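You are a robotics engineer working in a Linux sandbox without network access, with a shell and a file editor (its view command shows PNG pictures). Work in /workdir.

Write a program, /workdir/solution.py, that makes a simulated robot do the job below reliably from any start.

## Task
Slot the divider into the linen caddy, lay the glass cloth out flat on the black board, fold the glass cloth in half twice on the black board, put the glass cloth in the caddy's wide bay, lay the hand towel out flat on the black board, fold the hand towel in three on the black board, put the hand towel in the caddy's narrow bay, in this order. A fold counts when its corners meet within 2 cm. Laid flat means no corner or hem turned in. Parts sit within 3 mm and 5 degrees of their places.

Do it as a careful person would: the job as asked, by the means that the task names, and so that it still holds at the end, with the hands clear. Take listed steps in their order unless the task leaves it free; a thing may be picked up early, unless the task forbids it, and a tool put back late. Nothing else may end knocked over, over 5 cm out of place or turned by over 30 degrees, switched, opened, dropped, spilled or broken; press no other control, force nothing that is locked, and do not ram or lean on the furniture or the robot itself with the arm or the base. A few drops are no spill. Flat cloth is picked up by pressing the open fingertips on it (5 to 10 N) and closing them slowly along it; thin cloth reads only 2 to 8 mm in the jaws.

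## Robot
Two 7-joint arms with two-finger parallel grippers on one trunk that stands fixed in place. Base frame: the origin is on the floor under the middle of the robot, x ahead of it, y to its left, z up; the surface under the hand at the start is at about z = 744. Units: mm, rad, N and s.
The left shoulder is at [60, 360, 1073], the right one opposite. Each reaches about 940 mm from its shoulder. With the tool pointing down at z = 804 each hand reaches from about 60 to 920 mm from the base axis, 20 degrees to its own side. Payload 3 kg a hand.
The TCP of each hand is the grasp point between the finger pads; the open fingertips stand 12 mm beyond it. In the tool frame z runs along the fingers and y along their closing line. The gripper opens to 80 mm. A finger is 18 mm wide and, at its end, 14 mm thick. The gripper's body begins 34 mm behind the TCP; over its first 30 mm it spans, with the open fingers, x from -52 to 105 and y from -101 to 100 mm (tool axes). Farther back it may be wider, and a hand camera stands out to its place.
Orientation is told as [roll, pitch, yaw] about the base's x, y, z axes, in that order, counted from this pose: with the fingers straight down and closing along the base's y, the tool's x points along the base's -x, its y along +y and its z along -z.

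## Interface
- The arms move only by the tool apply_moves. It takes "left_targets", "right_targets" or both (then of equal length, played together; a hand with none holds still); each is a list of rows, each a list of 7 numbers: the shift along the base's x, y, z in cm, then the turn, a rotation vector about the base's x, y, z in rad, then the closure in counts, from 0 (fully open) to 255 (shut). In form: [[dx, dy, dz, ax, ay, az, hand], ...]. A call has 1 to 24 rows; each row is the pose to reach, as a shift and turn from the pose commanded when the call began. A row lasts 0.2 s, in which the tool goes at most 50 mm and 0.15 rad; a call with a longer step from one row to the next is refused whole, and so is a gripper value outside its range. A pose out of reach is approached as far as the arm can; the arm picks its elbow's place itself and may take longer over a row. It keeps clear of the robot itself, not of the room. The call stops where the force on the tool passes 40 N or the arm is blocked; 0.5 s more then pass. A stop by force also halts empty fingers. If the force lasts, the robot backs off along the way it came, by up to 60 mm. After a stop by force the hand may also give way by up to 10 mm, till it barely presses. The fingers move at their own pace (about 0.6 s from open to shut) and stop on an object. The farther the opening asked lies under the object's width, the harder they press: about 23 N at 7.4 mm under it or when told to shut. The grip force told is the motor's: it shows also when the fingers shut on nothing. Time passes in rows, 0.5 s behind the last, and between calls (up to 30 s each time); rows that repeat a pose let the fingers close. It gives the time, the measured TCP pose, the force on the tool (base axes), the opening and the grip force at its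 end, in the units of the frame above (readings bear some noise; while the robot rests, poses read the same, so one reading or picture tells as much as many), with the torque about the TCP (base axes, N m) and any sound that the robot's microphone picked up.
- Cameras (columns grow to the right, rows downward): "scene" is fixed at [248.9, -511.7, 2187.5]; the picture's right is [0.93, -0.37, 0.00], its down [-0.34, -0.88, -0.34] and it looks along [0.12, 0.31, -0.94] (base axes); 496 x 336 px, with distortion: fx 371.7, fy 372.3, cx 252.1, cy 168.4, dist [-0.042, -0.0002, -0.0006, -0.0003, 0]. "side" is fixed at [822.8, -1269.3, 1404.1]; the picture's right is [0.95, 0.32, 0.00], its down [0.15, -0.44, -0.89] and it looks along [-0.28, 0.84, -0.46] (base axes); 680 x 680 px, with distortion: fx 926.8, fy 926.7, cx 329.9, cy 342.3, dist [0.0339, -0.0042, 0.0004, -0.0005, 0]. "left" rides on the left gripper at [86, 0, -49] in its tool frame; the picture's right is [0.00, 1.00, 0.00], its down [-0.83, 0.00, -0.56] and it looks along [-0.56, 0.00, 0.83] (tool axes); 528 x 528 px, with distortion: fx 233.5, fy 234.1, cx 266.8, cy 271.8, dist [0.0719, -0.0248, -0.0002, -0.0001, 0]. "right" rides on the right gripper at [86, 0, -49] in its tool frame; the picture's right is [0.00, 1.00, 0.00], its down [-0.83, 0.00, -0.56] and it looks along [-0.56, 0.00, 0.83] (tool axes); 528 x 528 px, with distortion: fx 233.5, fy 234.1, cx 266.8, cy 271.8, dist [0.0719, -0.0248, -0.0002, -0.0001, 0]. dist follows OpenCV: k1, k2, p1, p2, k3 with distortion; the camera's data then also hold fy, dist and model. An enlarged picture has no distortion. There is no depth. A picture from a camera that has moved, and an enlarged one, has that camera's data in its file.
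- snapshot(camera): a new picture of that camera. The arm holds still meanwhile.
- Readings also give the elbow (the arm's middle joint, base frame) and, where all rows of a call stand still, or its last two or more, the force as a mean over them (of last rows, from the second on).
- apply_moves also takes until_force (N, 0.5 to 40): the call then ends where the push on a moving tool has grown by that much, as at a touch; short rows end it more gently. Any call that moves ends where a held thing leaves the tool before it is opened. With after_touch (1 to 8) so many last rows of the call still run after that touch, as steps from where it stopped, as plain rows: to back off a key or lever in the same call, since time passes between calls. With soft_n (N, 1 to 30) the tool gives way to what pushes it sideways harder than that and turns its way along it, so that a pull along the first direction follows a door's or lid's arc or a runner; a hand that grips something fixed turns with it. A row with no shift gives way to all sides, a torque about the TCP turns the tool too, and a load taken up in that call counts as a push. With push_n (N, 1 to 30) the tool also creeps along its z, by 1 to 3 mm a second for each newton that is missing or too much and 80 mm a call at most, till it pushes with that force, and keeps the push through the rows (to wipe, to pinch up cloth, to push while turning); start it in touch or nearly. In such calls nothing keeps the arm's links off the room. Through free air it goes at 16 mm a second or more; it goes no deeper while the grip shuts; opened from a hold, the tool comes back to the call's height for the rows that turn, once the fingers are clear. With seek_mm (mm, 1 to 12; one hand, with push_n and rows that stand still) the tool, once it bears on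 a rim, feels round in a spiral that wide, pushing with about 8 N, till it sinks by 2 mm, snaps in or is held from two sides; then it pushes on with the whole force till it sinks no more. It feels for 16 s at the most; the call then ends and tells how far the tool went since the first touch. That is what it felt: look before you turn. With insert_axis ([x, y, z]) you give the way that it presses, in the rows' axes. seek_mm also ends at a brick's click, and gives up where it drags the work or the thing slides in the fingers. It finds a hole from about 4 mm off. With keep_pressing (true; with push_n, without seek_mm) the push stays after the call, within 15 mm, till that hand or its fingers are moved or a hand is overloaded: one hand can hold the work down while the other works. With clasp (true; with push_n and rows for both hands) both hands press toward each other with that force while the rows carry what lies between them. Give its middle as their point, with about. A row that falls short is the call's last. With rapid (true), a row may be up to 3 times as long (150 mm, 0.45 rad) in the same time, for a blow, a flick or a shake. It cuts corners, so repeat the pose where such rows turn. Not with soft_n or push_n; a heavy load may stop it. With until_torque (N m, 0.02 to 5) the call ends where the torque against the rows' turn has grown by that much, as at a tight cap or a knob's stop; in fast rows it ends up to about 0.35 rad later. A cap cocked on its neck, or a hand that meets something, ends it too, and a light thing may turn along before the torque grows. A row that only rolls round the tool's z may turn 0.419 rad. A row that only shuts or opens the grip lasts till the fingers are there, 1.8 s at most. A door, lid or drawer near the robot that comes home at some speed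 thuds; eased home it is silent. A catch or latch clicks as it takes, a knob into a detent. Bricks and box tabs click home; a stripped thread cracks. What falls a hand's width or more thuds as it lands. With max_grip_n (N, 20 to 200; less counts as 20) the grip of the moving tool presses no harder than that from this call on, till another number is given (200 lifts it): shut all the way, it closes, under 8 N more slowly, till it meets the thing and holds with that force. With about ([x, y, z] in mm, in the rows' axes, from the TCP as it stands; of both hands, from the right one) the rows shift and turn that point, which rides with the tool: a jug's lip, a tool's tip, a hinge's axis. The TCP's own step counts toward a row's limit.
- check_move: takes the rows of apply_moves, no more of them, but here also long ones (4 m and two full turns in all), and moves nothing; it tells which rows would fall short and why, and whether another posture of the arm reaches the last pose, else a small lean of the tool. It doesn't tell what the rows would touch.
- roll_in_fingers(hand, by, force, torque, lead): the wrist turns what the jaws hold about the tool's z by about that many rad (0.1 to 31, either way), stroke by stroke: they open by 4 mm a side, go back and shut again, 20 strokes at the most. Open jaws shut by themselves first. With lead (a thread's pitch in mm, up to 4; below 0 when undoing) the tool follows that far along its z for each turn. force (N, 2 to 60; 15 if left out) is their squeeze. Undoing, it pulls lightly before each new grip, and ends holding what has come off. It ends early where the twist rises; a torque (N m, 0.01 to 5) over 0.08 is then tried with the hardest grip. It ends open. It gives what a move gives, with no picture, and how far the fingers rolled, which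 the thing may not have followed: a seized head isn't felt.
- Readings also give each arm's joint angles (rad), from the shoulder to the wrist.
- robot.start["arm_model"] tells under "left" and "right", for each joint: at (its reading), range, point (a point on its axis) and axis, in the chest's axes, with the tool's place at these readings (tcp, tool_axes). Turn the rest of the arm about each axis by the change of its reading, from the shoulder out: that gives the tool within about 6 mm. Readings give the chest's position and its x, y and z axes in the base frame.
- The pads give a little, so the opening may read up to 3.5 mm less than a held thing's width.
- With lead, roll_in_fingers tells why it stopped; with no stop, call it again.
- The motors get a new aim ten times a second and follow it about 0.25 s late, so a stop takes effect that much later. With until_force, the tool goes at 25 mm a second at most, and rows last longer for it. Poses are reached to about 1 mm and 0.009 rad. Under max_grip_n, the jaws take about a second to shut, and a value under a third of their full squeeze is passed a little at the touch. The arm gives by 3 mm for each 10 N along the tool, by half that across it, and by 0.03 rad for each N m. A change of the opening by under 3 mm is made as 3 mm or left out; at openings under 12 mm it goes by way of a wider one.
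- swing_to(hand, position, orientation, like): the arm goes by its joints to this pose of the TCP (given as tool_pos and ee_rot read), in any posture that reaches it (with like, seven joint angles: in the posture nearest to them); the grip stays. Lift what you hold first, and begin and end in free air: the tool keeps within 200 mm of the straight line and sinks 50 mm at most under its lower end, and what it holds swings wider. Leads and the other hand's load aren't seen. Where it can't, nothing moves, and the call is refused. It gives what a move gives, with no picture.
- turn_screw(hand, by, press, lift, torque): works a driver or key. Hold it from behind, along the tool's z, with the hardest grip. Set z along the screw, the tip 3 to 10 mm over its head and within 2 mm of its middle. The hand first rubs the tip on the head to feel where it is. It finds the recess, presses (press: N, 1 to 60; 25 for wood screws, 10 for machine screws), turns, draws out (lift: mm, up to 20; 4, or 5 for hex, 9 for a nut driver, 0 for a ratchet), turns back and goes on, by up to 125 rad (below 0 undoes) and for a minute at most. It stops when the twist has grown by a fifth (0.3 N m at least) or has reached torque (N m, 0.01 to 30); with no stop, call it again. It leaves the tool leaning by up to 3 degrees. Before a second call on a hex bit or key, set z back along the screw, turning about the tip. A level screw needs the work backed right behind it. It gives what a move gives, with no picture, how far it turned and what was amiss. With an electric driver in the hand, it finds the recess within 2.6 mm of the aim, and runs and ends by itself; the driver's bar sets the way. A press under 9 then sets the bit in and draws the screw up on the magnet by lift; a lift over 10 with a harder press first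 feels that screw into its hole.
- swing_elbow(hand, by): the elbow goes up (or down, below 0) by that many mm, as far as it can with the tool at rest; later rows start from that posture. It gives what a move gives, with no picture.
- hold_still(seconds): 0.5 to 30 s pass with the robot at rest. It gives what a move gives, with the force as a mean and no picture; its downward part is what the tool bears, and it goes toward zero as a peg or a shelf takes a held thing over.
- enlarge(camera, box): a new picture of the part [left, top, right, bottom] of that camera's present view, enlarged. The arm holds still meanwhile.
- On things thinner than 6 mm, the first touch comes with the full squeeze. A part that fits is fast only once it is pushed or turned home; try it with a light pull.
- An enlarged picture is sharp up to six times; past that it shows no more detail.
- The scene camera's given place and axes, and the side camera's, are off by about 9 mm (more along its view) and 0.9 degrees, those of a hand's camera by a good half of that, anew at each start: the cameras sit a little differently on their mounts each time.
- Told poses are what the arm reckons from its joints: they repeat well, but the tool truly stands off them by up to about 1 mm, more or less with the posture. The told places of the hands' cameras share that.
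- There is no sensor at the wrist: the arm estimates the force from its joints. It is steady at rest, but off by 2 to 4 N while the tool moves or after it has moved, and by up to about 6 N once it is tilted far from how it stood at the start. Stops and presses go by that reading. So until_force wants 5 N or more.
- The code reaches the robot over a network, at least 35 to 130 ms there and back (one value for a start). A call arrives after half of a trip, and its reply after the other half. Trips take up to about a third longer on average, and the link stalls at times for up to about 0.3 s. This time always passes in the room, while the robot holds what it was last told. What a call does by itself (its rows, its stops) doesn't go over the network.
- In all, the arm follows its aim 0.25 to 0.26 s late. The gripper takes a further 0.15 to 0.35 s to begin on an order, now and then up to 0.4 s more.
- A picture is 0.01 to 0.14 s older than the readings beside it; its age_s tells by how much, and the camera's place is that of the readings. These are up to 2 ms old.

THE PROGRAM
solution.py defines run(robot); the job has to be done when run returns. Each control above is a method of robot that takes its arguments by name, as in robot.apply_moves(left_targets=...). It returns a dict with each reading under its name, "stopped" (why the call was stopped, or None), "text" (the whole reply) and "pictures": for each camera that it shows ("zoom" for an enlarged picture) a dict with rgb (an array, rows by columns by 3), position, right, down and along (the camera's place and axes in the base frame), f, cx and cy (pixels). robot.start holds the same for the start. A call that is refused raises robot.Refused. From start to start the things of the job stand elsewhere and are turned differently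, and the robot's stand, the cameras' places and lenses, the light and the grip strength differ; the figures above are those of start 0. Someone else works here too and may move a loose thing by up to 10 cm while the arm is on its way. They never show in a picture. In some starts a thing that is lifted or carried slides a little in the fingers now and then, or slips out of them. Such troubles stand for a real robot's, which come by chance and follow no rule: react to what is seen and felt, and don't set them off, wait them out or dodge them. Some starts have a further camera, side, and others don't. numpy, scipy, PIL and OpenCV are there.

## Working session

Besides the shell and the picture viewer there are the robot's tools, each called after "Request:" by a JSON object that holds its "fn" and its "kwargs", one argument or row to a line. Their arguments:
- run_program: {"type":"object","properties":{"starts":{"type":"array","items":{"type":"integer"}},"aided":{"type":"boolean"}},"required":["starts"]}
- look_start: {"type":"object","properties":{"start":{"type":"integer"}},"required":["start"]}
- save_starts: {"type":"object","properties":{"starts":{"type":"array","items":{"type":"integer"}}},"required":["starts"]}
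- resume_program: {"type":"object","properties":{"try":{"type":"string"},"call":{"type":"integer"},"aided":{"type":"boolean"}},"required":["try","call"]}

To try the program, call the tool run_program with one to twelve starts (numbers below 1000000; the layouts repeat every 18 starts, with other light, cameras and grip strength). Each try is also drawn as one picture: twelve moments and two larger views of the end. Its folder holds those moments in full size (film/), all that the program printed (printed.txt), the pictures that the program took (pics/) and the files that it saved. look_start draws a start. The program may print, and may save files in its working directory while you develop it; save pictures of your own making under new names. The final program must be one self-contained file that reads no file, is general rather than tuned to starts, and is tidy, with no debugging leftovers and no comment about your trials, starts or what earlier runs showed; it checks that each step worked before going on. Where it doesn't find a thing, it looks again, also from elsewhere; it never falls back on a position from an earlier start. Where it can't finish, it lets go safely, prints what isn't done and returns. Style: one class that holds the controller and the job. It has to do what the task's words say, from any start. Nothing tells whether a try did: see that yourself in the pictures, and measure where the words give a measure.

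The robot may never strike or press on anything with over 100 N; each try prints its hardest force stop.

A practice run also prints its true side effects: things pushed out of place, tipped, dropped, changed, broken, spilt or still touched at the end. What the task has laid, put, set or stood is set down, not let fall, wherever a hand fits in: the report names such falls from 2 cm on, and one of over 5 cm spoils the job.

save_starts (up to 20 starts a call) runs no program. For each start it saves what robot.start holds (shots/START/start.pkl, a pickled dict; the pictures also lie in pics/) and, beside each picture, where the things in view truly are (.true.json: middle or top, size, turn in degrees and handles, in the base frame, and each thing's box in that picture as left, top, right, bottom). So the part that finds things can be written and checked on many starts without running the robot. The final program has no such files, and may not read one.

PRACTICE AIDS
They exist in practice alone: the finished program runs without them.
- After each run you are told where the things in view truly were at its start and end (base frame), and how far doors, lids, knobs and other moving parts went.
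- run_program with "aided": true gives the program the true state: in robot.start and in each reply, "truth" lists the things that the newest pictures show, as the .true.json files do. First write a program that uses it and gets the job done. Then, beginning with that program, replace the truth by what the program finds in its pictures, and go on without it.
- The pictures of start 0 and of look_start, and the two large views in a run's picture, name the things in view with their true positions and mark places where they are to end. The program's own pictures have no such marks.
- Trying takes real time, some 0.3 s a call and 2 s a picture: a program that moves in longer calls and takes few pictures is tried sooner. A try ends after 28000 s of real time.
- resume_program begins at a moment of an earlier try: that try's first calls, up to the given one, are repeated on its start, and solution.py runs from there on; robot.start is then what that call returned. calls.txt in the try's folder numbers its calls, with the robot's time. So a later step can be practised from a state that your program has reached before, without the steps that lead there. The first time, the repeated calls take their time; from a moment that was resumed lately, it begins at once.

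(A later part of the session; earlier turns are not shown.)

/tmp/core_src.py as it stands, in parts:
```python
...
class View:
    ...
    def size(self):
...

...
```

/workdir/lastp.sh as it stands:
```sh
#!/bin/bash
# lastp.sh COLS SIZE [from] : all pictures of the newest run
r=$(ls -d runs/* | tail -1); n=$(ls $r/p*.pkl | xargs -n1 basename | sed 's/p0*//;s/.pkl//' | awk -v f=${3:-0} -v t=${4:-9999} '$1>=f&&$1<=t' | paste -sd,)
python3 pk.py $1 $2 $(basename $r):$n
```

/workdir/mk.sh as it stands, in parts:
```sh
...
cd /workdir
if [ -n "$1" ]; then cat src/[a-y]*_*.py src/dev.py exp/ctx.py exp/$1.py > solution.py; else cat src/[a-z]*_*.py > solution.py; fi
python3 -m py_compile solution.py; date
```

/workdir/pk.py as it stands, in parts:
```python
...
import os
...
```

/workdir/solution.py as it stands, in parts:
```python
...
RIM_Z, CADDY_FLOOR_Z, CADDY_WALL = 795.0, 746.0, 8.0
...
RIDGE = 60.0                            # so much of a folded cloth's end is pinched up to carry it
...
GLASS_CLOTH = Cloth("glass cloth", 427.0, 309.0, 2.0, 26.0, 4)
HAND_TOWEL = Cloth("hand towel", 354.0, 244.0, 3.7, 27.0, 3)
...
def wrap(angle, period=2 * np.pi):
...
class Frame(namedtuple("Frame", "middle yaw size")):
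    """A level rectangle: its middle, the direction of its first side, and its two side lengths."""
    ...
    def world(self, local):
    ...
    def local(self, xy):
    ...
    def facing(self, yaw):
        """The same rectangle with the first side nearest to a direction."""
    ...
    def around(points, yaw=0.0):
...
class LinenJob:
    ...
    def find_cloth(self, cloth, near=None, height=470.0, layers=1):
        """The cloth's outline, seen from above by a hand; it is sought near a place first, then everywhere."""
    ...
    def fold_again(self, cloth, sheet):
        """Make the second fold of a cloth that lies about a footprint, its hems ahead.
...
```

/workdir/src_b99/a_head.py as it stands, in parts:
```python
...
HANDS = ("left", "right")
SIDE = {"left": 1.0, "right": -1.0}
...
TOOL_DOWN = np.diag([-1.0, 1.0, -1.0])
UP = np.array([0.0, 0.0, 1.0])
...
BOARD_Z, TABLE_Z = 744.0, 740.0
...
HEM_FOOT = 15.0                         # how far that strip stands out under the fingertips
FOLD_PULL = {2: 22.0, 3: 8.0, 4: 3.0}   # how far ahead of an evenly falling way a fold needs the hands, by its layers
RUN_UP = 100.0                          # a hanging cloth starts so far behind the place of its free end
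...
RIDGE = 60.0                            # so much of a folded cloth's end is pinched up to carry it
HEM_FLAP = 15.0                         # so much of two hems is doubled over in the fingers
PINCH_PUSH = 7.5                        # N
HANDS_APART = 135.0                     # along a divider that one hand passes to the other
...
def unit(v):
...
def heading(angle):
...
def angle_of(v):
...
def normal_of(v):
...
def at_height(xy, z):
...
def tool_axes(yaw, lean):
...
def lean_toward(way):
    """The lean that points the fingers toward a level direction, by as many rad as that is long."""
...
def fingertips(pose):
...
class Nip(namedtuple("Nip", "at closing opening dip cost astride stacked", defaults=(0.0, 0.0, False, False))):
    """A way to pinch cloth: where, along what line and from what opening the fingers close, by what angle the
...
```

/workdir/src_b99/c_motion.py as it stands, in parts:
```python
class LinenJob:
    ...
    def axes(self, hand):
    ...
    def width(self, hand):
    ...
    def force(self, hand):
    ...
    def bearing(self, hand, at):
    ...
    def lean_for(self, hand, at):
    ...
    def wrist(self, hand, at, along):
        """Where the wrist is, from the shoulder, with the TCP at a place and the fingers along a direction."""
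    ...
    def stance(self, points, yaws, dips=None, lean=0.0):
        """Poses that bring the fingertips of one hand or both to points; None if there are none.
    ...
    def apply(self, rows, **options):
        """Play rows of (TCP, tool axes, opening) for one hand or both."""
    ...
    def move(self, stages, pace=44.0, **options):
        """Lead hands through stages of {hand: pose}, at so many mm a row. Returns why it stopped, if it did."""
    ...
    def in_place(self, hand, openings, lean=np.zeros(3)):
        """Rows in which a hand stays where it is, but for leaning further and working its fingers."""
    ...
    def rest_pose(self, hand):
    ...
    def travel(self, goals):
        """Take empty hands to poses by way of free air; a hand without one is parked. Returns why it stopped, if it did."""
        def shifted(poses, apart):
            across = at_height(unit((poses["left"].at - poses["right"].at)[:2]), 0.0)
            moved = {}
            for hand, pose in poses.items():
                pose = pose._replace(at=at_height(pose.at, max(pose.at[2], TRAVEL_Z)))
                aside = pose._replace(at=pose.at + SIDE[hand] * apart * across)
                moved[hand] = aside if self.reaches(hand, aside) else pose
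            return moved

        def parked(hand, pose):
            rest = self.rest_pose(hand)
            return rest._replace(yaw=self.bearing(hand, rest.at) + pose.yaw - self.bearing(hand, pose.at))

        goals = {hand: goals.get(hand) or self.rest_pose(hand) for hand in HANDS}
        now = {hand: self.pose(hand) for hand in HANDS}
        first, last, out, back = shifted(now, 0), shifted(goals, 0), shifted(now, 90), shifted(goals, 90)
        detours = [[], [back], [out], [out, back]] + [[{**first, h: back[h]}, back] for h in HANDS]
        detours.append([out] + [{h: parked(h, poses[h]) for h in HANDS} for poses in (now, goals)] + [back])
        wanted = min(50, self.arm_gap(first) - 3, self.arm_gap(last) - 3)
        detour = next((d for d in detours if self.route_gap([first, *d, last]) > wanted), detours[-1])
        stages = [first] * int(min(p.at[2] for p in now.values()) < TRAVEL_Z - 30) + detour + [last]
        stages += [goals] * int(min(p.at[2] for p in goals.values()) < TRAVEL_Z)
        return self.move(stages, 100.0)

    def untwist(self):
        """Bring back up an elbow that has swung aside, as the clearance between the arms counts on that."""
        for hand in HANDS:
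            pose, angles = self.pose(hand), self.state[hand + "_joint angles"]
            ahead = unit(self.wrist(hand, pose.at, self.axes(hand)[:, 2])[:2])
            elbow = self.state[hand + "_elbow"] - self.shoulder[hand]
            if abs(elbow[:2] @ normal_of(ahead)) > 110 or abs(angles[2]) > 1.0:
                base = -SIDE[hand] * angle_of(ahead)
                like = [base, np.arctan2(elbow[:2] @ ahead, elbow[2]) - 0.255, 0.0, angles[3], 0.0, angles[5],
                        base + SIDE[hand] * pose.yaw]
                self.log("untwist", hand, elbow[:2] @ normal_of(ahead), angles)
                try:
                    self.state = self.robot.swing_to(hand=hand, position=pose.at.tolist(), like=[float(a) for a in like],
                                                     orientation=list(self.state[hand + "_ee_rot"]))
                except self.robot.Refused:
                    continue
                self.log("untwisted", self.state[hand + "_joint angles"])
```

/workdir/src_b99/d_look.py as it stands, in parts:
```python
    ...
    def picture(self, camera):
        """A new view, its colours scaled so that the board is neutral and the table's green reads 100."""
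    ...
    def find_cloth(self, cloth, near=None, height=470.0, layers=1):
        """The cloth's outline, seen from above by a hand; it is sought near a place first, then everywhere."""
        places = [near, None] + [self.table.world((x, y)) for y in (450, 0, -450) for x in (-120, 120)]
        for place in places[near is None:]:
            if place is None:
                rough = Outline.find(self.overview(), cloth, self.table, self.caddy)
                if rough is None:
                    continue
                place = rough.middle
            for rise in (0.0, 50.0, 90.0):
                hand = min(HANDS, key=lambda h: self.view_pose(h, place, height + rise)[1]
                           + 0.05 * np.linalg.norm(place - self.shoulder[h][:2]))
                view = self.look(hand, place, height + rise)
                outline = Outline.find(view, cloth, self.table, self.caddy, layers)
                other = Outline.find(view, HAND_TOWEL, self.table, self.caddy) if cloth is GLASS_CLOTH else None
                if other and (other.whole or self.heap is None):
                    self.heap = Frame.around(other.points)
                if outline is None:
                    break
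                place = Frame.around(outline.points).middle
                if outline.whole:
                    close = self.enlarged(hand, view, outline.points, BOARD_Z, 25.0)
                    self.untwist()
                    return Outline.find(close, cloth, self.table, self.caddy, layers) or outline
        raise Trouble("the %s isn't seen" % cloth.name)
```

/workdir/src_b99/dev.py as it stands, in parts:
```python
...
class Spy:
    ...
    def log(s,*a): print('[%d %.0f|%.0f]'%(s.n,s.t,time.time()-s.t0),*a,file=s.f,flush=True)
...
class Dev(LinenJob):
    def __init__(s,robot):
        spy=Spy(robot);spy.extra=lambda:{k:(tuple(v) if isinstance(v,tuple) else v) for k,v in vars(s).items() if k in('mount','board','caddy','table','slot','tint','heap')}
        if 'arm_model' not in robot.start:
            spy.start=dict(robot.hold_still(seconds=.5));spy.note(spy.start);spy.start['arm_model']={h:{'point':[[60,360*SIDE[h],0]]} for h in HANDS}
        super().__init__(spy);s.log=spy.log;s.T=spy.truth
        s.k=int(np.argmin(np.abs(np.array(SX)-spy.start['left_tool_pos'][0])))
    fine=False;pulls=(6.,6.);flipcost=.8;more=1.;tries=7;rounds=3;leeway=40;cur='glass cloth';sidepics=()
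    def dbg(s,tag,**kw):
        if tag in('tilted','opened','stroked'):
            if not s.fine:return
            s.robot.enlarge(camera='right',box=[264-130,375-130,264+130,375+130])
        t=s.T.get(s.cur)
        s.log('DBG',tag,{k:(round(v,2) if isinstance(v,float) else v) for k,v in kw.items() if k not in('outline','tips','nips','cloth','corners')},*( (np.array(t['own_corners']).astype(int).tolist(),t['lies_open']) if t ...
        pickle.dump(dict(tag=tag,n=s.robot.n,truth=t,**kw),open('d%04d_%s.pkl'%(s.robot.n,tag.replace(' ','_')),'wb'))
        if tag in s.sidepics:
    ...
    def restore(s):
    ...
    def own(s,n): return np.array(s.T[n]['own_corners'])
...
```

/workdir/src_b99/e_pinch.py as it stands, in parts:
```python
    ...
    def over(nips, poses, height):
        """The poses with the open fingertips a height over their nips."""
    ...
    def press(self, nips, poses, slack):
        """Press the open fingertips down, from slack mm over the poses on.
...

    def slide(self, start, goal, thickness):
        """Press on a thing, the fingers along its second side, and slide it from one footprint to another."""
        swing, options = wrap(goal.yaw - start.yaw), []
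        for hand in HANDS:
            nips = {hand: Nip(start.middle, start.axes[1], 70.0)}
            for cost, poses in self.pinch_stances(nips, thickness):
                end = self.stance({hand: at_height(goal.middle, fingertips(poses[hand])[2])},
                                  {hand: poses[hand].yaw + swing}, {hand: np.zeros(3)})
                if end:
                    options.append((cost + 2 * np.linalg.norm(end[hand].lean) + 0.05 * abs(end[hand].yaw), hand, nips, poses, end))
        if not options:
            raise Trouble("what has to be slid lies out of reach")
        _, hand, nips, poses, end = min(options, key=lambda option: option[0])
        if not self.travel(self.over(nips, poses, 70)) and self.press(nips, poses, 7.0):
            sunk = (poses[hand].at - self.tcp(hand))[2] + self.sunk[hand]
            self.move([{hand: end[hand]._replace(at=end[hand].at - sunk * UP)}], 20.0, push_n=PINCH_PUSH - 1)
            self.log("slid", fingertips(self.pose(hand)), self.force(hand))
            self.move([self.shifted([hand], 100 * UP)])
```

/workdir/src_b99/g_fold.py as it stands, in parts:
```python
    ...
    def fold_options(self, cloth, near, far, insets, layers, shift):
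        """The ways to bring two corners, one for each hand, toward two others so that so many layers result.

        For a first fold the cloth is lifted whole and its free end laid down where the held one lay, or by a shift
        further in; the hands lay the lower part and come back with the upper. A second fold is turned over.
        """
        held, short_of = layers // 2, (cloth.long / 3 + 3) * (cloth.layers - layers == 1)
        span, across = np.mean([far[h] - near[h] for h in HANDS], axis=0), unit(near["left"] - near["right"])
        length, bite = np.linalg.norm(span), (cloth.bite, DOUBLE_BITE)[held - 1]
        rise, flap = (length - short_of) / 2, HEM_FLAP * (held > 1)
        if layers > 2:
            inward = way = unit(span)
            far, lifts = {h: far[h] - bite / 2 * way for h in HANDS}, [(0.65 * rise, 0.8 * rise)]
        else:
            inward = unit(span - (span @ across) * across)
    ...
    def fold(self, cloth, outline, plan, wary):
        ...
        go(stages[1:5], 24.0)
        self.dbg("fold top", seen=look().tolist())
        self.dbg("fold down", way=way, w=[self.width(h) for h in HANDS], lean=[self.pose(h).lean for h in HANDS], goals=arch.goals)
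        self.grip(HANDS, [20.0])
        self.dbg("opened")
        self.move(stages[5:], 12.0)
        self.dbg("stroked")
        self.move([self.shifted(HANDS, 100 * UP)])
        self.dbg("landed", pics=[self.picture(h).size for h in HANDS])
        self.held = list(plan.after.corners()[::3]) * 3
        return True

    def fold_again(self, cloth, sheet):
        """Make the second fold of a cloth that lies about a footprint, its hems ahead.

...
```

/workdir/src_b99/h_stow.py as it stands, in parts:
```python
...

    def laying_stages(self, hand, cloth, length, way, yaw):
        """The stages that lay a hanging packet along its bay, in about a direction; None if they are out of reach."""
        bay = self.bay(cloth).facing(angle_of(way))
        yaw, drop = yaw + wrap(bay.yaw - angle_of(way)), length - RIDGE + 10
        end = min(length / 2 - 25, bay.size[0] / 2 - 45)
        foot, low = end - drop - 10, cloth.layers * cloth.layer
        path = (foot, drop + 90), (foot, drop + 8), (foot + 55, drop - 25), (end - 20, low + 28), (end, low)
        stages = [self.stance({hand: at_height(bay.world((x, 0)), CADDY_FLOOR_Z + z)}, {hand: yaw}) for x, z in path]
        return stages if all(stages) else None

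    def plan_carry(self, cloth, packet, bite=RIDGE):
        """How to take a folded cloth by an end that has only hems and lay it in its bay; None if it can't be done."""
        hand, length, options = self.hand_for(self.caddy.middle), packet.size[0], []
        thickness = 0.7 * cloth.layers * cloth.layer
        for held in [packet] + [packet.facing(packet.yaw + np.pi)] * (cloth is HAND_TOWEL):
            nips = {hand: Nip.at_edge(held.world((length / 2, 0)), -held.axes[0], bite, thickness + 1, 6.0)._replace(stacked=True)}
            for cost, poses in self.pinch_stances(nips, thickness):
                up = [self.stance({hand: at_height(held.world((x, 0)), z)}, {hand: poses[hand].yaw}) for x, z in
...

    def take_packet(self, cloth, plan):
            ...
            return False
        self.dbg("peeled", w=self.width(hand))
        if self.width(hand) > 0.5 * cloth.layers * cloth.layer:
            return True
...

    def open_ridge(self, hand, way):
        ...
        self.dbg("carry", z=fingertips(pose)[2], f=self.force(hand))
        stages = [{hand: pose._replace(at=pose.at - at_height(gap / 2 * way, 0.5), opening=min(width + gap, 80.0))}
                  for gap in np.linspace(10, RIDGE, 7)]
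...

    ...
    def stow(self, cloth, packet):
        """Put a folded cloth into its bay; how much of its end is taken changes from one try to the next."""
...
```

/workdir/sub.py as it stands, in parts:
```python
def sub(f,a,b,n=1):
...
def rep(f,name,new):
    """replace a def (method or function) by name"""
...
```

```bash
cd /workdir && cat sub.py exp/e33.py && cat > /tmp/p.py <<'E'
from sub import *
sub('src/a_head.py','FOLD_PULL = {2: 22.0,','FOLD_PULL = {2: 12.0,')
sub('src/a_head.py','HEM_FLAP = 15.0 ','HEM_FLAP = 23.0 ')
sub('src/a_head.py','PINCH_PUSH = 7.5 ','STROKE = 68.0                           # so far one finger strokes away from the other\nPINCH_PUSH = 7.5 ')
sub('src/g_fold.py','(cloth.long / 3 + 3)','(cloth.long / 3 + 18)')
sub('src/g_fold.py','''        self.dbg("landed", pics=[self.picture(h).size for h in HANDS])
''','''        self.dbg("landed", pics=[self.picture(h).size for h in HANDS])
        self.untwist()
        middle, half = sum(arch.goals.values())[:2] / 2, plan.after.size[1] / 2 - 22
        self.smooth({h: middle + SIDE[h] * half * across - 50 * way for h in HANDS}, way, plan.layers * cloth.layer)
        self.dbg("smoothed")
''')
sub('src/e_pinch.py','''    def slide(self, start, goal, thickness):''','''    def smooth(self, places, way, thickness):
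        """Pin the cloth with each hand's finger behind, and stroke out with the other whatever is turned back ahead."""
        nips = {h: Nip(at, way, 80.0 - STROKE) for h, at in places.items()}
        poses = self.stance({h: at_height(at, BOARD_Z + thickness) for h, at in places.items()}, {h: self.pose(h).yaw for h in nips},
                            {h: lean_toward((0.02 + 0.005 * thickness) * way) for h in nips})
        if poses and not self.move([self.over(nips, poses, 60)]) and self.press(nips, poses, 2.0):
            self.log("pinned", [(fingertips(self.pose(h))[2] - BOARD_Z, self.force(h)) for h in nips])
            rows = {h: self.in_place(h, np.minimum(np.linspace(80 - STROKE, 100, 10)[1:], 80)) for h in nips}
            self.apply({h: [(at + at_height((gap - nips[h].opening) / 2 * way, 0.0), axes, gap) for at, axes, gap in rows[h]] for h in nips},
                       push_n=PINCH_PUSH)
            self.log("ironed", [(fingertips(self.pose(h))[2] - BOARD_Z, self.force(h), self.width(h)) for h in nips])
            self.move([self.shifted(nips, 100 * UP)])

    def slide(self, start, goal, thickness):''')
rep('src/c_motion.py','untwist','''    def untwist(self):
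        """Bring back an elbow that has swung aside or a wrist that has turned over, where the hand is in free air."""
        for hand in HANDS:
            pose, angles = self.pose(hand), self.state[hand + "_joint angles"]
            ahead = heading(self.bearing(hand, pose.at))
            elbow = self.state[hand + "_elbow"] - self.shoulder[hand]
            aside = elbow[:2] @ normal_of(unit(self.wrist(hand, pose.at, self.axes(hand)[:, 2])[:2]))
            if pose.at[2] > BOARD_Z + 100 and (abs(aside) > 110 or abs(angles[2]) > 1.0 or abs(angles[4]) > 1.4):
                base = -SIDE[hand] * angle_of(ahead)
                like = [base, np.arctan2(elbow[:2] @ ahead, elbow[2]) - 0.255, 0.0, angles[3], 0.0, abs(angles[5]),
                        base + SIDE[hand] * pose.yaw]
                upright = Rotation.from_matrix(tool_axes(pose.yaw, self.lean_for(hand, pose.at)) @ TOOL_DOWN)
                self.log("untwist", hand, aside, angles)
                try:
                    self.state = self.robot.swing_to(hand=hand, position=pose.at.tolist(), like=[float(a) for a in like],
                                                     orientation=upright.as_euler("xyz").tolist())
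                except self.robot.Refused:
                    self.log("UNTWIST REFUSED")
                    continue
                self.log("untwisted", self.state[hand + "_joint angles"])
''')
sub('src/c_motion.py','''        goals = {hand: goals.get(hand) or self.rest_pose(hand) for hand in HANDS}
''','''        self.untwist()
        goals = {hand: goals.get(hand) or self.rest_pose(hand) for hand in HANDS}
''')
sub('src/d_look.py','''                    self.untwist()
''','')
E
PYTHONPATH=. python3 /tmp/p.py; grep -c "untwist " runs/099*/log.txt; cat src/b2_cloth.py
```

```text
def sub(f,a,b,n=1):
    s=open(f).read();assert a in s,(f,a);open(f,'w').write(s.replace(a,b) if n==0 else s.replace(a,b,n))
def rep(f,name,new):
    """replace a def (method or function) by name"""
    import re
    s=open(f).read();m=re.search(r'^( *)def %s\(.*?(?=^\1(?:def |@|# ---|class )|^(?:def|class|#) |\Z)'%name,s,re.S|re.M);assert m,(f,name)
    tail=re.search(r'\n*\Z',m.group(0)).group(0)
    open(f,'w').write(s[:m.start()]+(new.strip('\n')+tail if new.strip() else '')+s[m.end():])
VAR=44
class Exp(Dev):
    sidepics=("opened","stroked");tries=1;rounds=1;leeway=80;fine=True;drag_pace=VAR;cnt=0
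    def shove(s,c,f,l,t,p,bar=np.inf): return super().shove(c,f,l,t,p,bar-2)
    def take_corners(s,*a):
        s.cnt+=1;assert s.cnt<3
        return super().take_corners(*a)
    def stays_behind(s,*a):
        s.jaws(HANDS,80);return super().stays_behind(*a)
    def untwist(s):pass
    def main(s):
        s.restore();c=GLASS_CLOTH;s.cur=c.name
        o=s.find_cloth(c,s.board.middle,380.,2);P=Frame.around(o.points);P=P.facing(P.yaw+np.pi/2*np.argmin(P.size))
        if P.local(s.own(c.name).mean(0))[0]<0:P=P.facing(P.yaw+np.pi)
        fc=s.find_cloth;s.find_cloth=lambda *a:(setattr(s,'find_cloth',fc),o)[1]
        p=s.fold_again(c,P._replace(size=np.array([215.,312.])))
        s.measure(c,p.facing(p.yaw+np.pi/2),c.layers)
runs/099_start72/log.txt:4
runs/099_start73/log.txt:3
runs/099_start75/log.txt:11
runs/099_start76/log.txt:13
runs/099_start77/log.txt:7
runs/099_start78/log.txt:4
runs/099_start80/log.txt:5
runs/099_start82/log.txt:4
runs/099_start86/log.txt:14
runs/099_start87/log.txt:3
runs/099_start88/log.txt:3
runs/099_start89/log.txt:4

def prism_mask(view, frame, low, high):
    """The pixels that a box with this footprint covers."""
    rim = np.vstack([points for _, _, points, _ in frame_sides(frame, 15.0, 0.0)])
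    pixels = np.vstack([view.pixels(rim, z) for z in (low, high)])
    hull = cv2.convexHull(np.clip(pixels, -20000, 20000).round().astype(np.int32))
    return cv2.fillConvexPoly(np.zeros(view.size[::-1], np.uint8), hull, 1) > 0


def cloth_likeness(rgb, cloth):
    """For each pixel, above 0 where it has the cloth's colours; the table's green is taken to read 100."""
    red, green, blue = np.moveaxis(rgb, -1, 0)
    if cloth is HAND_TOWEL:
        return (blue - np.maximum(red, green)) / (blue + 12) - 0.2
    scarlet = (red - green - 2 * np.abs(green - blue)) / (red + 12)
    pale = np.minimum((red + green) / 200 - 0.92, 3 * (0.24 - np.ptp(rgb, axis=-1) / (rgb.max(axis=-1) + 1)))
    pale = np.minimum(pale, 3 * (0.12 - greenness(rgb)))
    return np.maximum(np.maximum(scarlet - 0.25, pale), np.minimum(red / 100 - 0.9, scarlet))


def cloth_shade(rgb, cloth):
    """A shade that drops sharply from the cloth to the board, in light and in shadow."""
    if cloth is HAND_TOWEL:
        return 1.5 * cloth_likeness(rgb, cloth)
    return np.log(rgb[..., 0] + 8) + 0.6 * np.maximum(redness(rgb) - 0.1, 0)


def hem_seen(view, cloth, board, expected, outward, lines, reach=90.0):
    """How far beyond a point the cloth's outermost edge lies, on those of some lines beside it that show one."""
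    ticks = np.arange(-reach, reach + 1)
    grid = expected[:2] + ticks[:, None, None] * outward + lines
    colours = cv2.blur(view.colours(grid, expected[2]), (3, 2))
    seen = view.shows(grid, expected[2]) & (board.outside(grid) < 18)
    shade = cloth_shade(colours, cloth)
    inner, outer = np.minimum(shade[2:-6], shade[:-8]), np.maximum(shade[6:-2], shade[8:])
    edges = (inner > np.maximum(outer + 0.17, 0)) & seen[:-8] & seen[8:] & seen[len(seen) // 2] & ~is_green(colours[:-8])
    return [ticks[np.flatnonzero(line)[-1] + 2] for line in edges.T if line.any()]


def corner_seen(view, cloth, board, expected, ways):
    """How far a corner of the cloth lies from a point, in the two directions that lead out of the cloth; nan if unseen."""
    def edge(outward, along, lines):
        found = hem_seen(view, cloth, board, expected, outward, np.outer(lines, along))
        return np.median(found) if len(found) > 5 else np.nan

    ahead = edge(*ways, np.arange(-50.0, 0.0))
    return np.array([ahead, np.nan if np.isnan(ahead) else edge(*ways[::-1], ahead + np.arange(-20.0, -4.0))])


def trace_edge(view, start, end, z, slack):
    """Follow the plainest edge that leads from within slack of one place to within slack of another.

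    Returns its points, 3 mm apart, and for each whether an edge shows there.
    """
    along = unit(end - start)
    runs, offsets = np.arange(0, np.linalg.norm(end - start)), np.arange(-45.0, 46.0)
    grid = start + runs[:, None, None] * along + offsets[:, None] * normal_of(along)
    slope = np.abs(ndimage.gaussian_filter(np.log(view.colours(grid, z)[..., 2] + 8), (2.0, 1.0), order=(0, 1)))[::3]
    cost = -np.minimum(slope / 0.03, 1) - 0.3 * np.minimum(slope / 0.2, 1)
    cost[[0, -1]] += 1000 * (np.abs(offsets) > slack)
    total, steps = cost[0], []
    for row in cost[1:]:
        options = np.stack([np.r_[np.inf, total[:-1]] + 0.12, total, np.r_[total[1:], np.inf] + 0.12])
        steps.append(options.argmin(axis=0) - 1)
        total = options.min(axis=0) + row
    path = [int(np.argmin(total))]
    for step in steps[::-1]:
        path.append(path[-1] + step[path[-1]])
    cells = np.arange(len(path)), path[::-1]
    return grid[::3][cells], slope[cells] > 0.018


class Outline:
    """The outline of a lying cloth, anticlockwise in steps of 1 mm."""

    def __init__(self, view, pixels, z, whole):
        points = view.on_level(pixels, z)
        area = cv2.contourArea(points.astype(np.float32), oriented=True)
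        loop = np.vstack([points, points[:1]])[::1 if area > 0 else -1]
        run = np.concatenate([[0], np.cumsum(np.linalg.norm(np.diff(loop, axis=0), axis=1))])
        self.points = np.stack([np.interp(np.arange(0, run[-1]), run, loop[:, k]) for k in (0, 1)], -1)
        self.view, self.z, self.area, self.whole = view, z, abs(area), whole
        moments = cv2.moments(self.points.astype(np.float32))
        self.middle = np.array([moments["m10"], moments["m01"]]) / moments["m00"]

    @staticmethod
    def find(view, cloth, table, caddy, layers=1):
        """The cloth's outline on the table or in the caddy; None if the view doesn't show it."""
        likeness = cloth_likeness(cv2.GaussianBlur(view.rgb, (0, 0), 0.7), cloth)
        allowed = prism_mask(view, table._replace(size=table.size - 10), TABLE_Z, TABLE_Z)
        likeness -= 0.18 * (cloth is GLASS_CLOTH) * prism_mask(view, caddy._replace(size=caddy.size + 10), TABLE_Z, RIM_Z)
        height, width = allowed.shape
        last_row = min(view.centre[1] + view.last_row * view.focal[1], height)
        allowed[int(last_row):] = False
        likeness = cv2.resize(np.where(allowed, likeness, -0.3).astype(np.float32), None, fx=2, fy=2)
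        mask = largest(opened(ndimage.binary_fill_holes(closed(opened(likeness > 0, 1), 3)), 2))
        if mask.sum() < 300:
            return None
        contour = max(cv2.findContours(mask.astype(np.uint8), cv2.RETR_EXTERNAL, cv2.CHAIN_APPROX_NONE)[0], key=len)
        pixels = ndimage.gaussian_filter1d(contour[:, 0] / 2 - 0.25, 1.5, axis=0, mode="wrap")
        whole = bool(np.all((pixels > 2) & (pixels < (width - 3, last_row - 3))))
        outline = Outline(view, pixels, BOARD_Z + 0.85 * loft(cloth, layers), whole)
        return outline if outline.area > 5000 else None

    def is_oblong(self, cloth):
        return self.area > 0.74 * cloth.long * cloth.short

    def edges_shown(self, view, cloth):
        """For each point of the outline that is in another view, whether the cloth ends near it there too."""
        along = np.roll(self.points, -8, axis=0) - np.roll(self.points, 8, axis=0)
        grid = self.points[:, None] + np.array([[0.7], [-0.7]]) * normal_of(along.T).T[:, None]
        colours = cv2.blur(view.colours(grid, self.z), (1, 9))
        inner, outer = cloth_shade(colours, cloth).T
        return ((inner > outer + 0.17) & ~is_green(colours[:, 0]))[view.shows(grid, self.z).all(axis=1)]

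    def edge(self, index, way, length):
        """The line that fits the outline on one side of a point: a point, its direction, the worst misfit."""
        part = self.points[(index + way * np.arange(length // 5, length)) % len(self.points)]
        middle = part.mean(axis=0)
        along = np.linalg.svd(part - middle, full_matrices=False)[2][0]
        along = along * np.sign(along @ (part[-1] - part[0]))
        return middle, along, float(np.abs((part - middle) @ normal_of(along)).max())

    def wedge(self, index, length):
        """The wedge of two lines at a point: its apex, directions, angle and how far the outline falls short of it."""
        (first, one, rough_one), (second, two, rough_two) = self.edge(index, -1, length), self.edge(index, 1, length)
        angle = float(np.arccos(np.clip(one @ two, -1, 1)))
        if not 0.7 < angle < 2.3:
            return self.points[index], (one, two), angle, np.inf
        apex = first + one * np.linalg.solve(np.array([one, -two]).T, second - first)[0]
        return apex, (one, two), angle, max(np.linalg.norm(self.points - apex, axis=1).min(), 1.5 * rough_one, 1.5 * rough_two)

    def tips(self, oblong):
        """The outline's points; an open corner is square, between straight hems, and but in an oblong outline sharp."""
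        def bend(span):
            back, ahead = self.points - np.roll(self.points, span, 0), np.roll(self.points, -span, 0) - self.points
            return wrap(np.arctan2(*ahead.T[::-1]) - np.arctan2(*back.T[::-1]))

        sharp = bend(6) + bend(14) + bend(30)
        tips = []
        for index in np.flatnonzero((sharp == ndimage.maximum_filter1d(sharp, 51, mode="wrap")) & (sharp > 1.8)):
            apex, edges, angle, blunt = self.wedge(index, 28)
            wide = [unit(self.points[(index + way * 50) % len(self.points)] - self.points[index]) for way in (-1, 1)]
            spread = float(np.arccos(np.clip(wide[0] @ wide[1], -1, 1)))
            square = float(np.exp(-((angle - np.pi / 2) / 0.3) ** 2 - ((spread - np.pi / 2) / 0.3) ** 2
                                  - (max(blunt - 1.8, 0) / 1.5) ** 2))
            tips.append(Tip(apex, edges, spread, square) if square > 0.4 else Tip(self.points[index], wide, spread, square))
            apex, edges, angle, blunt = self.wedge(index, 90)
            if oblong and square <= 0.4 and blunt < 18 and abs(angle - np.pi / 2) < 0.4:
                tips[-1] = Tip(apex, edges, angle, 0.8 - blunt / 50, max(np.linalg.norm(self.points - apex, axis=1).min() - 3, 0))
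        return tips

    def span(self, xy, way, reach=60):
        """From where to where the cloth extends along a line through a point in it, over a finger's width."""
        offsets = self.points - xy
        along = (offsets @ way)[(np.abs(offsets @ normal_of(way)) < 10) & (np.abs(offsets @ way) < reach)]
        if (along < 0).sum() < 16 or (along > 0).sum() < 16:
            return -reach, reach
        return along.min(), along.max()

    def corners(self, yaw):
        """The four corners of a roughly oblong cloth, in the order of a Frame's, and how blunt the worst is."""
        frame = Frame.around(self.points, yaw)
        corners, worst = [], 0.0
        for way in Frame(np.zeros(2), frame.yaw, np.ones(2)).corners():
            index = int(np.argmax(self.points @ way))
            apex = self.wedge(index, 55)[0]
            blunt = np.linalg.norm(self.points - apex, axis=1).min()
            corners.append(apex if blunt < 25 else self.points[index])
            worst = max(worst, blunt)
        return np.array(corners), float(worst)

    def strays(self, corners):
        """How far the outline strays from the straight lines between corners."""
        ring = corners.astype(np.float32)
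        return max(abs(cv2.pointPolygonTest(ring, (float(x), float(y)), True)) for x, y in self.points[::4])


def side_lengths(corners):
    return np.linalg.norm(np.roll(corners, -1, axis=0) - corners, axis=1)
```

```bash
cd /workdir && cat > /tmp/p.py <<'E'
from sub import *
rep('src/h_stow.py','laying_stages','''    def laying_stages(self, hand, cloth, length, way, yaw):
        """The stages that trail a hanging packet along its bay, in about a direction; None if they are out of reach.

        The last leads backward, so that no drooping corner is drawn under the held end.
        """
        bay = self.bay(cloth).facing(angle_of(way))
        yaw, drop = yaw + wrap(bay.yaw - angle_of(way)), length - RIDGE + 10
        foot, end, low = 25 - bay.size[0] / 2, bay.size[0] / 2 - 58, cloth.layers * cloth.layer
        path = (foot, drop + 90), (foot, drop + 12), (foot + 55, drop - 22), (end - 20, low + 50), (end, low + 30), (end - 14, low)
        stages = [self.stance({hand: at_height(bay.world((x, 0)), CADDY_FLOOR_Z + z)}, {hand: yaw}) for x, z in path]
        return stages if all(stages) else None
''')
sub('src/h_stow.py','for held in [packet] + [packet.facing(packet.yaw + np.pi)] * (cloth is HAND_TOWEL):','for held in [packet.facing(packet.yaw + self.end)] + [packet.facing(packet.yaw + np.pi + self.end)] * (cloth is HAND_TOWEL):')
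sub('src/h_stow.py','if self.width(hand) > 0.5 * cloth.layers * cloth.layer:','if self.width(hand) > 0.6 * cloth.layers * cloth.layer:')
sub('src/h_stow.py','self.dbg("peeled", w=self.width(hand))','self.dbg("peeled", w=self.width(hand), pic=self.picture(hand).size)')
sub('src/h_stow.py','pose.at - at_height(gap / 2 * way, 0.5)','pose.at - at_height(0 * way, 0.5)')
sub('src/dev.py','fine=False;','fine=False;end=0.;')
E
PYTHONPATH=. python3 /tmp/p.py; cat > exp/e35.py <<'E'
VAR=0
class Exp(Dev):
    sidepics=("landed","smoothed","peeled","carry");tries=1;rounds=1;leeway=80;cnt=0;onboard=False
    def shove(s,c,f,l,t,p,bar=np.inf): return super().shove(c,f,l,t,p,bar-2)
    def take_corners(s,*a):
        s.cnt+=1;assert s.cnt<3
        return super().take_corners(*a)
    def take_packet(s,*a):
        s.cnt+=1;assert s.cnt<6
        return super().take_packet(*a)
    def bay(s,c): return Frame(s.board.world((0,-60)),s.caddy.yaw,np.array([290.,196.])) if s.onboard else super().bay(c)
    def find_caddy(s): return None if s.onboard else super().find_caddy()
    def check_stowed(s,*a): return None if s.onboard else super().check_stowed(*a)
    def packet(s,c):
        o=s.find_cloth(c,s.board.world((0,-60)),380.,4);P=Frame.around(o.points);P=P.facing(P.yaw+np.pi/2*np.argmax(P.size))
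        if P.local(s.own(c.name).mean(0))[0]<0:P=P.facing(P.yaw+np.pi)
        fc=s.find_cloth;s.find_cloth=lambda *a:(setattr(s,'find_cloth',fc),o)[1]
        return P._replace(size=np.array([215.,157.]))
    def main(s):
        s.restore();c=GLASS_CLOTH;s.cur=c.name
        o=s.find_cloth(c,s.board.middle,380.,2);P=Frame.around(o.points);P=P.facing(P.yaw+np.pi/2*np.argmin(P.size))
        if P.local(s.own(c.name).mean(0))[0]<0:P=P.facing(P.yaw+np.pi)
        fc=s.find_cloth;s.find_cloth=lambda *a:(setattr(s,'find_cloth',fc),o)[1]
        p=s.fold_again(c,P._replace(size=np.array([215.,312.])))
        s.end=np.pi;s.onboard=True;s.stow(c,p)
        s.onboard=False;s.stow(c,s.packet(c))
E
./mk.sh e35; python3 /tmp/undef.py solution.py
```

```text
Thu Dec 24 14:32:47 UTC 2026
self.?  {'at', 'yaw', 'goals', 'leeway', 'closing', 'rounds', 'flipcost', '_replace', 'tries'}
unused {'json', '__getattr__', 'VAR', 'work', 'jaws'}
```

Request:
{"fn": "resume_program", "kwargs": {
  "try": "091_start69",
  "call": 185,
  "aided": true
}}

```text
start 69: the program ran to its end; ended at 449 s after 98 calls; force stops 0; side effects: none; picture: runs/100_start69/film.png
truly, at the start (base frame, mm): divider middle [805.0, -633.0, 766.0], turned -20.0 degrees; glass cloth middle [531.0, 175.0, 768.0], its own corners [[546.0, 149.0, 741.0], [544.0, 69.0, 761.0], [598.0, 175.0, 741.0], [450.0, 274.0, 741.0]], 14% lying open; black board top [625.0, -222.0, 744.0], turned -90.0 degrees; caddy's wide bay top [530.0, -736.0, 746.0], turned -90.0 degrees; hand towel middle [808.0, 131.0, 761.0], its own corners [[830.0, 114.0, 743.0], [801.0, 19.0, 768.0], [858.0, 46.0, 752.0], [887.0, 229.0, 749.0]], 30% lying open; caddy's narrow bay top [530.0, -551.0, 746.0],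 turned -90.0 degrees; linen caddy middle [530.0, -655.0, 767.0], turned -90.0 degrees
truly, at the end (base frame, mm): divider middle [531.0, -631.0, 772.0], turned -90.0 degrees; glass cloth middle [507.0, -739.0, 751.0], its own corners [[608.0, -661.0, 764.0], [621.0, -678.0, 769.0], [602.0, -696.0, 747.0], [583.0, -672.0, 769.0]], 26% lying open; black board top [625.0, -222.0, 744.0], turned -90.0 degrees; caddy's wide bay top [531.0, -735.0, 746.0], turned -90.0 degrees; hand towel middle [634.0, 186.0, 755.0], its own corners [[529.0, 128.0, 747.0], [541.0, 156.0, 753.0], [674.0, 96.0, 746.0], [567.0, 229.0, 743.0]], 31% lying open; caddy's narrow bay top [531.0, -550.0, 746.0], turned -90.0 degrees; linen caddy middle [531.0, -654.0, 767.0], turned -90.0 degrees
```

```bash
cd /workdir; cut -c1-260 runs/100*/log.txt; ls runs/100*/p*.pkl | wc -l; rm -f view/a.png; ./lastp.sh 7 280
```

```text
[4 326|5] DBG measured {'layers': 2, 'size': array([215., 312.]), 'errors': array([ 2.3,  1.7, -3.1, 10. ]), 'blunt': 7.48, 'strays': 5.3} [[409, -202, 755], [637, -396, 757], [641, -397, 745], [404, -193, 745]] 0.51
[4 326|5] second fold None
[8 336|33] slid [ 597.  -159.3  746.4] [-0.1 -2.9  8. ]
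[14 340|47] DBG measured {'layers': 2, 'size': array([215., 312.]), 'errors': array([ 2.8,  2.5, -3.8,  6.2]), 'blunt': 7.94, 'strays': 6.02} [[439, -288, 755], [735, -248, 757], [739, -246, 745], [428, -286, 745]] 0.5
[14 340|47] second fold 1.4889173797978772
[17 344|55] DBG pair {'shown': np.float64(1.0), 'count': 1000} [[439, -288, 755], [735, -248, 757], [739, -246, 745], [428, -286, 745]] 0.5
[21 351|78] felt {'left': (np.float64(0.9), np.float64(1.8)), 'right': (np.float64(1.0), np.float64(2.3))}
[22 353|86] pinched [('left', True, np.float64(2.1418243057113386), 4.8, 24.0, np.float64(9.3)), ('right', True, np.float64(3.9430681732578705), 3.2, 23.8, np.float64(6.3))]
[23 354|91] lifted [4.8, 3.2]
[25 355|97] DBG behind {'hand': 'right', 'count': 0, 'w': [4.8, 3.2]} [[490, -277, 815], [718, -254, 757], [721, -252, 745], [476, -272, 790]] 0.41
[29 357|111] DBG fold up {'seen': [[6.0, 0.0, 21.0], [5.0, -3.5, 21.0]]} [[587, -263, 880], [715, -254, 757], [719, -252, 745], [572, -257, 855]] 0.29
[32 360|136] DBG fold top {'seen': [[2.0, 3.0, -3.0], [-5.0, -3.0, -1.0]]} [[709, -247, 788], [717, -254, 756], [719, -252, 745], [684, -244, 773]] 0.25
[32 360|136] DBG fold down {'way': array([1. , 0.1]), 'w': [4.5, 3.2], 'lean': [array([-0.3,  0.4,  0. ]), array([ 0. ,  0.5, -0. ])], 'goals': {'left': array([688.9, -71.1, 751.9]), 'right': array([ 700.4, -226.7,  751.9])}} [[709, -247, 788], [717, -254, 756
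[37 365|158] DBG landed {'pics': [array([528, 528]), array([528, 528])]} [[727, -250, 752], [720, -256, 752], [719, -252, 745], [710, -239, 767]] 0.26
[42 371|173] pinned [(np.float64(4.654987403745508), array([-0.7,  0.9,  6.8])), (np.float64(6.757473383868842), array([ 0.2, -1.8,  4.5]))]
[43 373|186] ironed [(np.float64(5.849536590870002), array([-4. , -2.3,  6.3]), 80.0), (np.float64(7.9520805791481735), array([-1.5,  0.8,  8.3]), 80.0)]
[44 375|191] DBG smoothed {} [[728, -249, 752], [721, -256, 752], [719, -252, 745], [717, -242, 766]] 0.26
[48 378|200] DBG measured {'layers': 4, 'size': array([158. , 217.8]), 'errors': array([ 1.7, -1.7, -5. ,  1.4]), 'blunt': 5.68, 'strays': 4.36} [[728, -249, 752], [721, -256, 752], [719, -252, 745], [717, -242, 766]] 0.26
[50 381|204] DBG pair {'shown': np.float64(1.0), 'count': 746} [[728, -249, 752], [721, -256, 752], [719, -252, 745], [717, -242, 766]] 0.26
[53 386|215] felt {'right': (np.float64(0.2), np.float64(3.2))}
[54 389|231] pinched [('right', True, np.float64(6.506683325081099), 9.6, 18.4, np.float64(8.4))]
[55 390|235] lifted [7.0]
[56 390|237] DBG peeled {'w': 7.0, 'pic': array([528, 528])} [[724, -230, 753], [717, -236, 753], [715, -233, 745], [714, -211, 764]] 0.21
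[60 396|268] DBG carry {'w': 6.7, 'shift': array([0., 0.]), 'support': [[0, 0], [0, 0]]} [[768, -211, 831], [757, -230, 814], [735, -241, 806], [783, -231, 854]] 0.06
[63 402|300] DBG carry {'z': np.float64(756.8), 'f': array([-0.9, -0.9,  3. ])} [[706, -194, 749], [716, -209, 757], [694, -232, 745], [685, -203, 765]] 0.23
[66 406|316] DBG carry {'z': np.float64(756.8), 'f': array([ 0.3, -0.5,  1.4])} [[706, -195, 749], [716, -209, 757], [694, -232, 745], [685, -203, 765]] 0.25
[73 412|332] caddy Frame(middle=array([ 532. , -654.1]), yaw=np.float64(0.0012514009839139223), size=array([306., 374.])) [[25, 25], [20, 20]]
[73 412|332] DBG measured {'layers': 4, 'size': array([157., 215.]), 'errors': array([ 7.7,  6.8, -6.6,  2.6]), 'blunt': 7.36, 'strays': 10.05} [[706, -195, 749], [716, -209, 757], [694, -232, 745], [685, -203, 765]] 0.26
[75 415|336] DBG pair {'shown': np.float64(0.98), 'count': 745} [[706, -195, 749], [716, -209, 757], [694, -232, 745], [685, -203, 765]] 0.26
[79 422|347] felt {'right': (np.float64(0.4), np.float64(3.2))}
[80 426|365] pinched [('right', True, np.float64(3.206557393986259), 7.4, 14.1, np.float64(7.9))]
[81 427|371] lifted [7.4]
[82 427|373] DBG peeled {'w': 7.4, 'pic': array([528, 528])} [[687, -194, 749], [698, -208, 758], [677, -231, 745], [663, -203, 764]] 0.22
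[86 434|405] DBG carry {'w': 7.4, 'shift': array([-0.3,  0.9]), 'support': [[9, 6], [12, 0]]} [[674, -665, 833], [668, -681, 812], [636, -700, 817], [691, -686, 857]] 0.06
[89 440|433] DBG carry {'z': np.float64(760.1), 'f': array([-0.8, -1. ,  4.6])} [[608, -661, 764], [621, -678, 769], [602, -696, 747], [583, -672, 769]] 0.21
[92 443|449] DBG carry {'z': np.float64(760.1), 'f': array([ 1.4, -0.9,  0.6])} [[608, -661, 764], [621, -678, 769], [602, -696, 747], [583, -672, 769]] 0.24
[96 447|460] caddy Frame(middle=array([ 531.8, -653.7]), yaw=np.float64(0.0009139162699509995), size=array([306., 374.])) [[25, 25], [20, 20]]
[98 449|463] DBG stowed {'over': np.float64(-8.24), 'size': array([232.2, 158. ]), 'was': array([219.6, 157.5]), 'area': np.float64(0.92)} [[608, -661, 764], [621, -678, 769], [602, -696, 747], [583, -672, 769]] 0.26
[98 449|463] END
39
```

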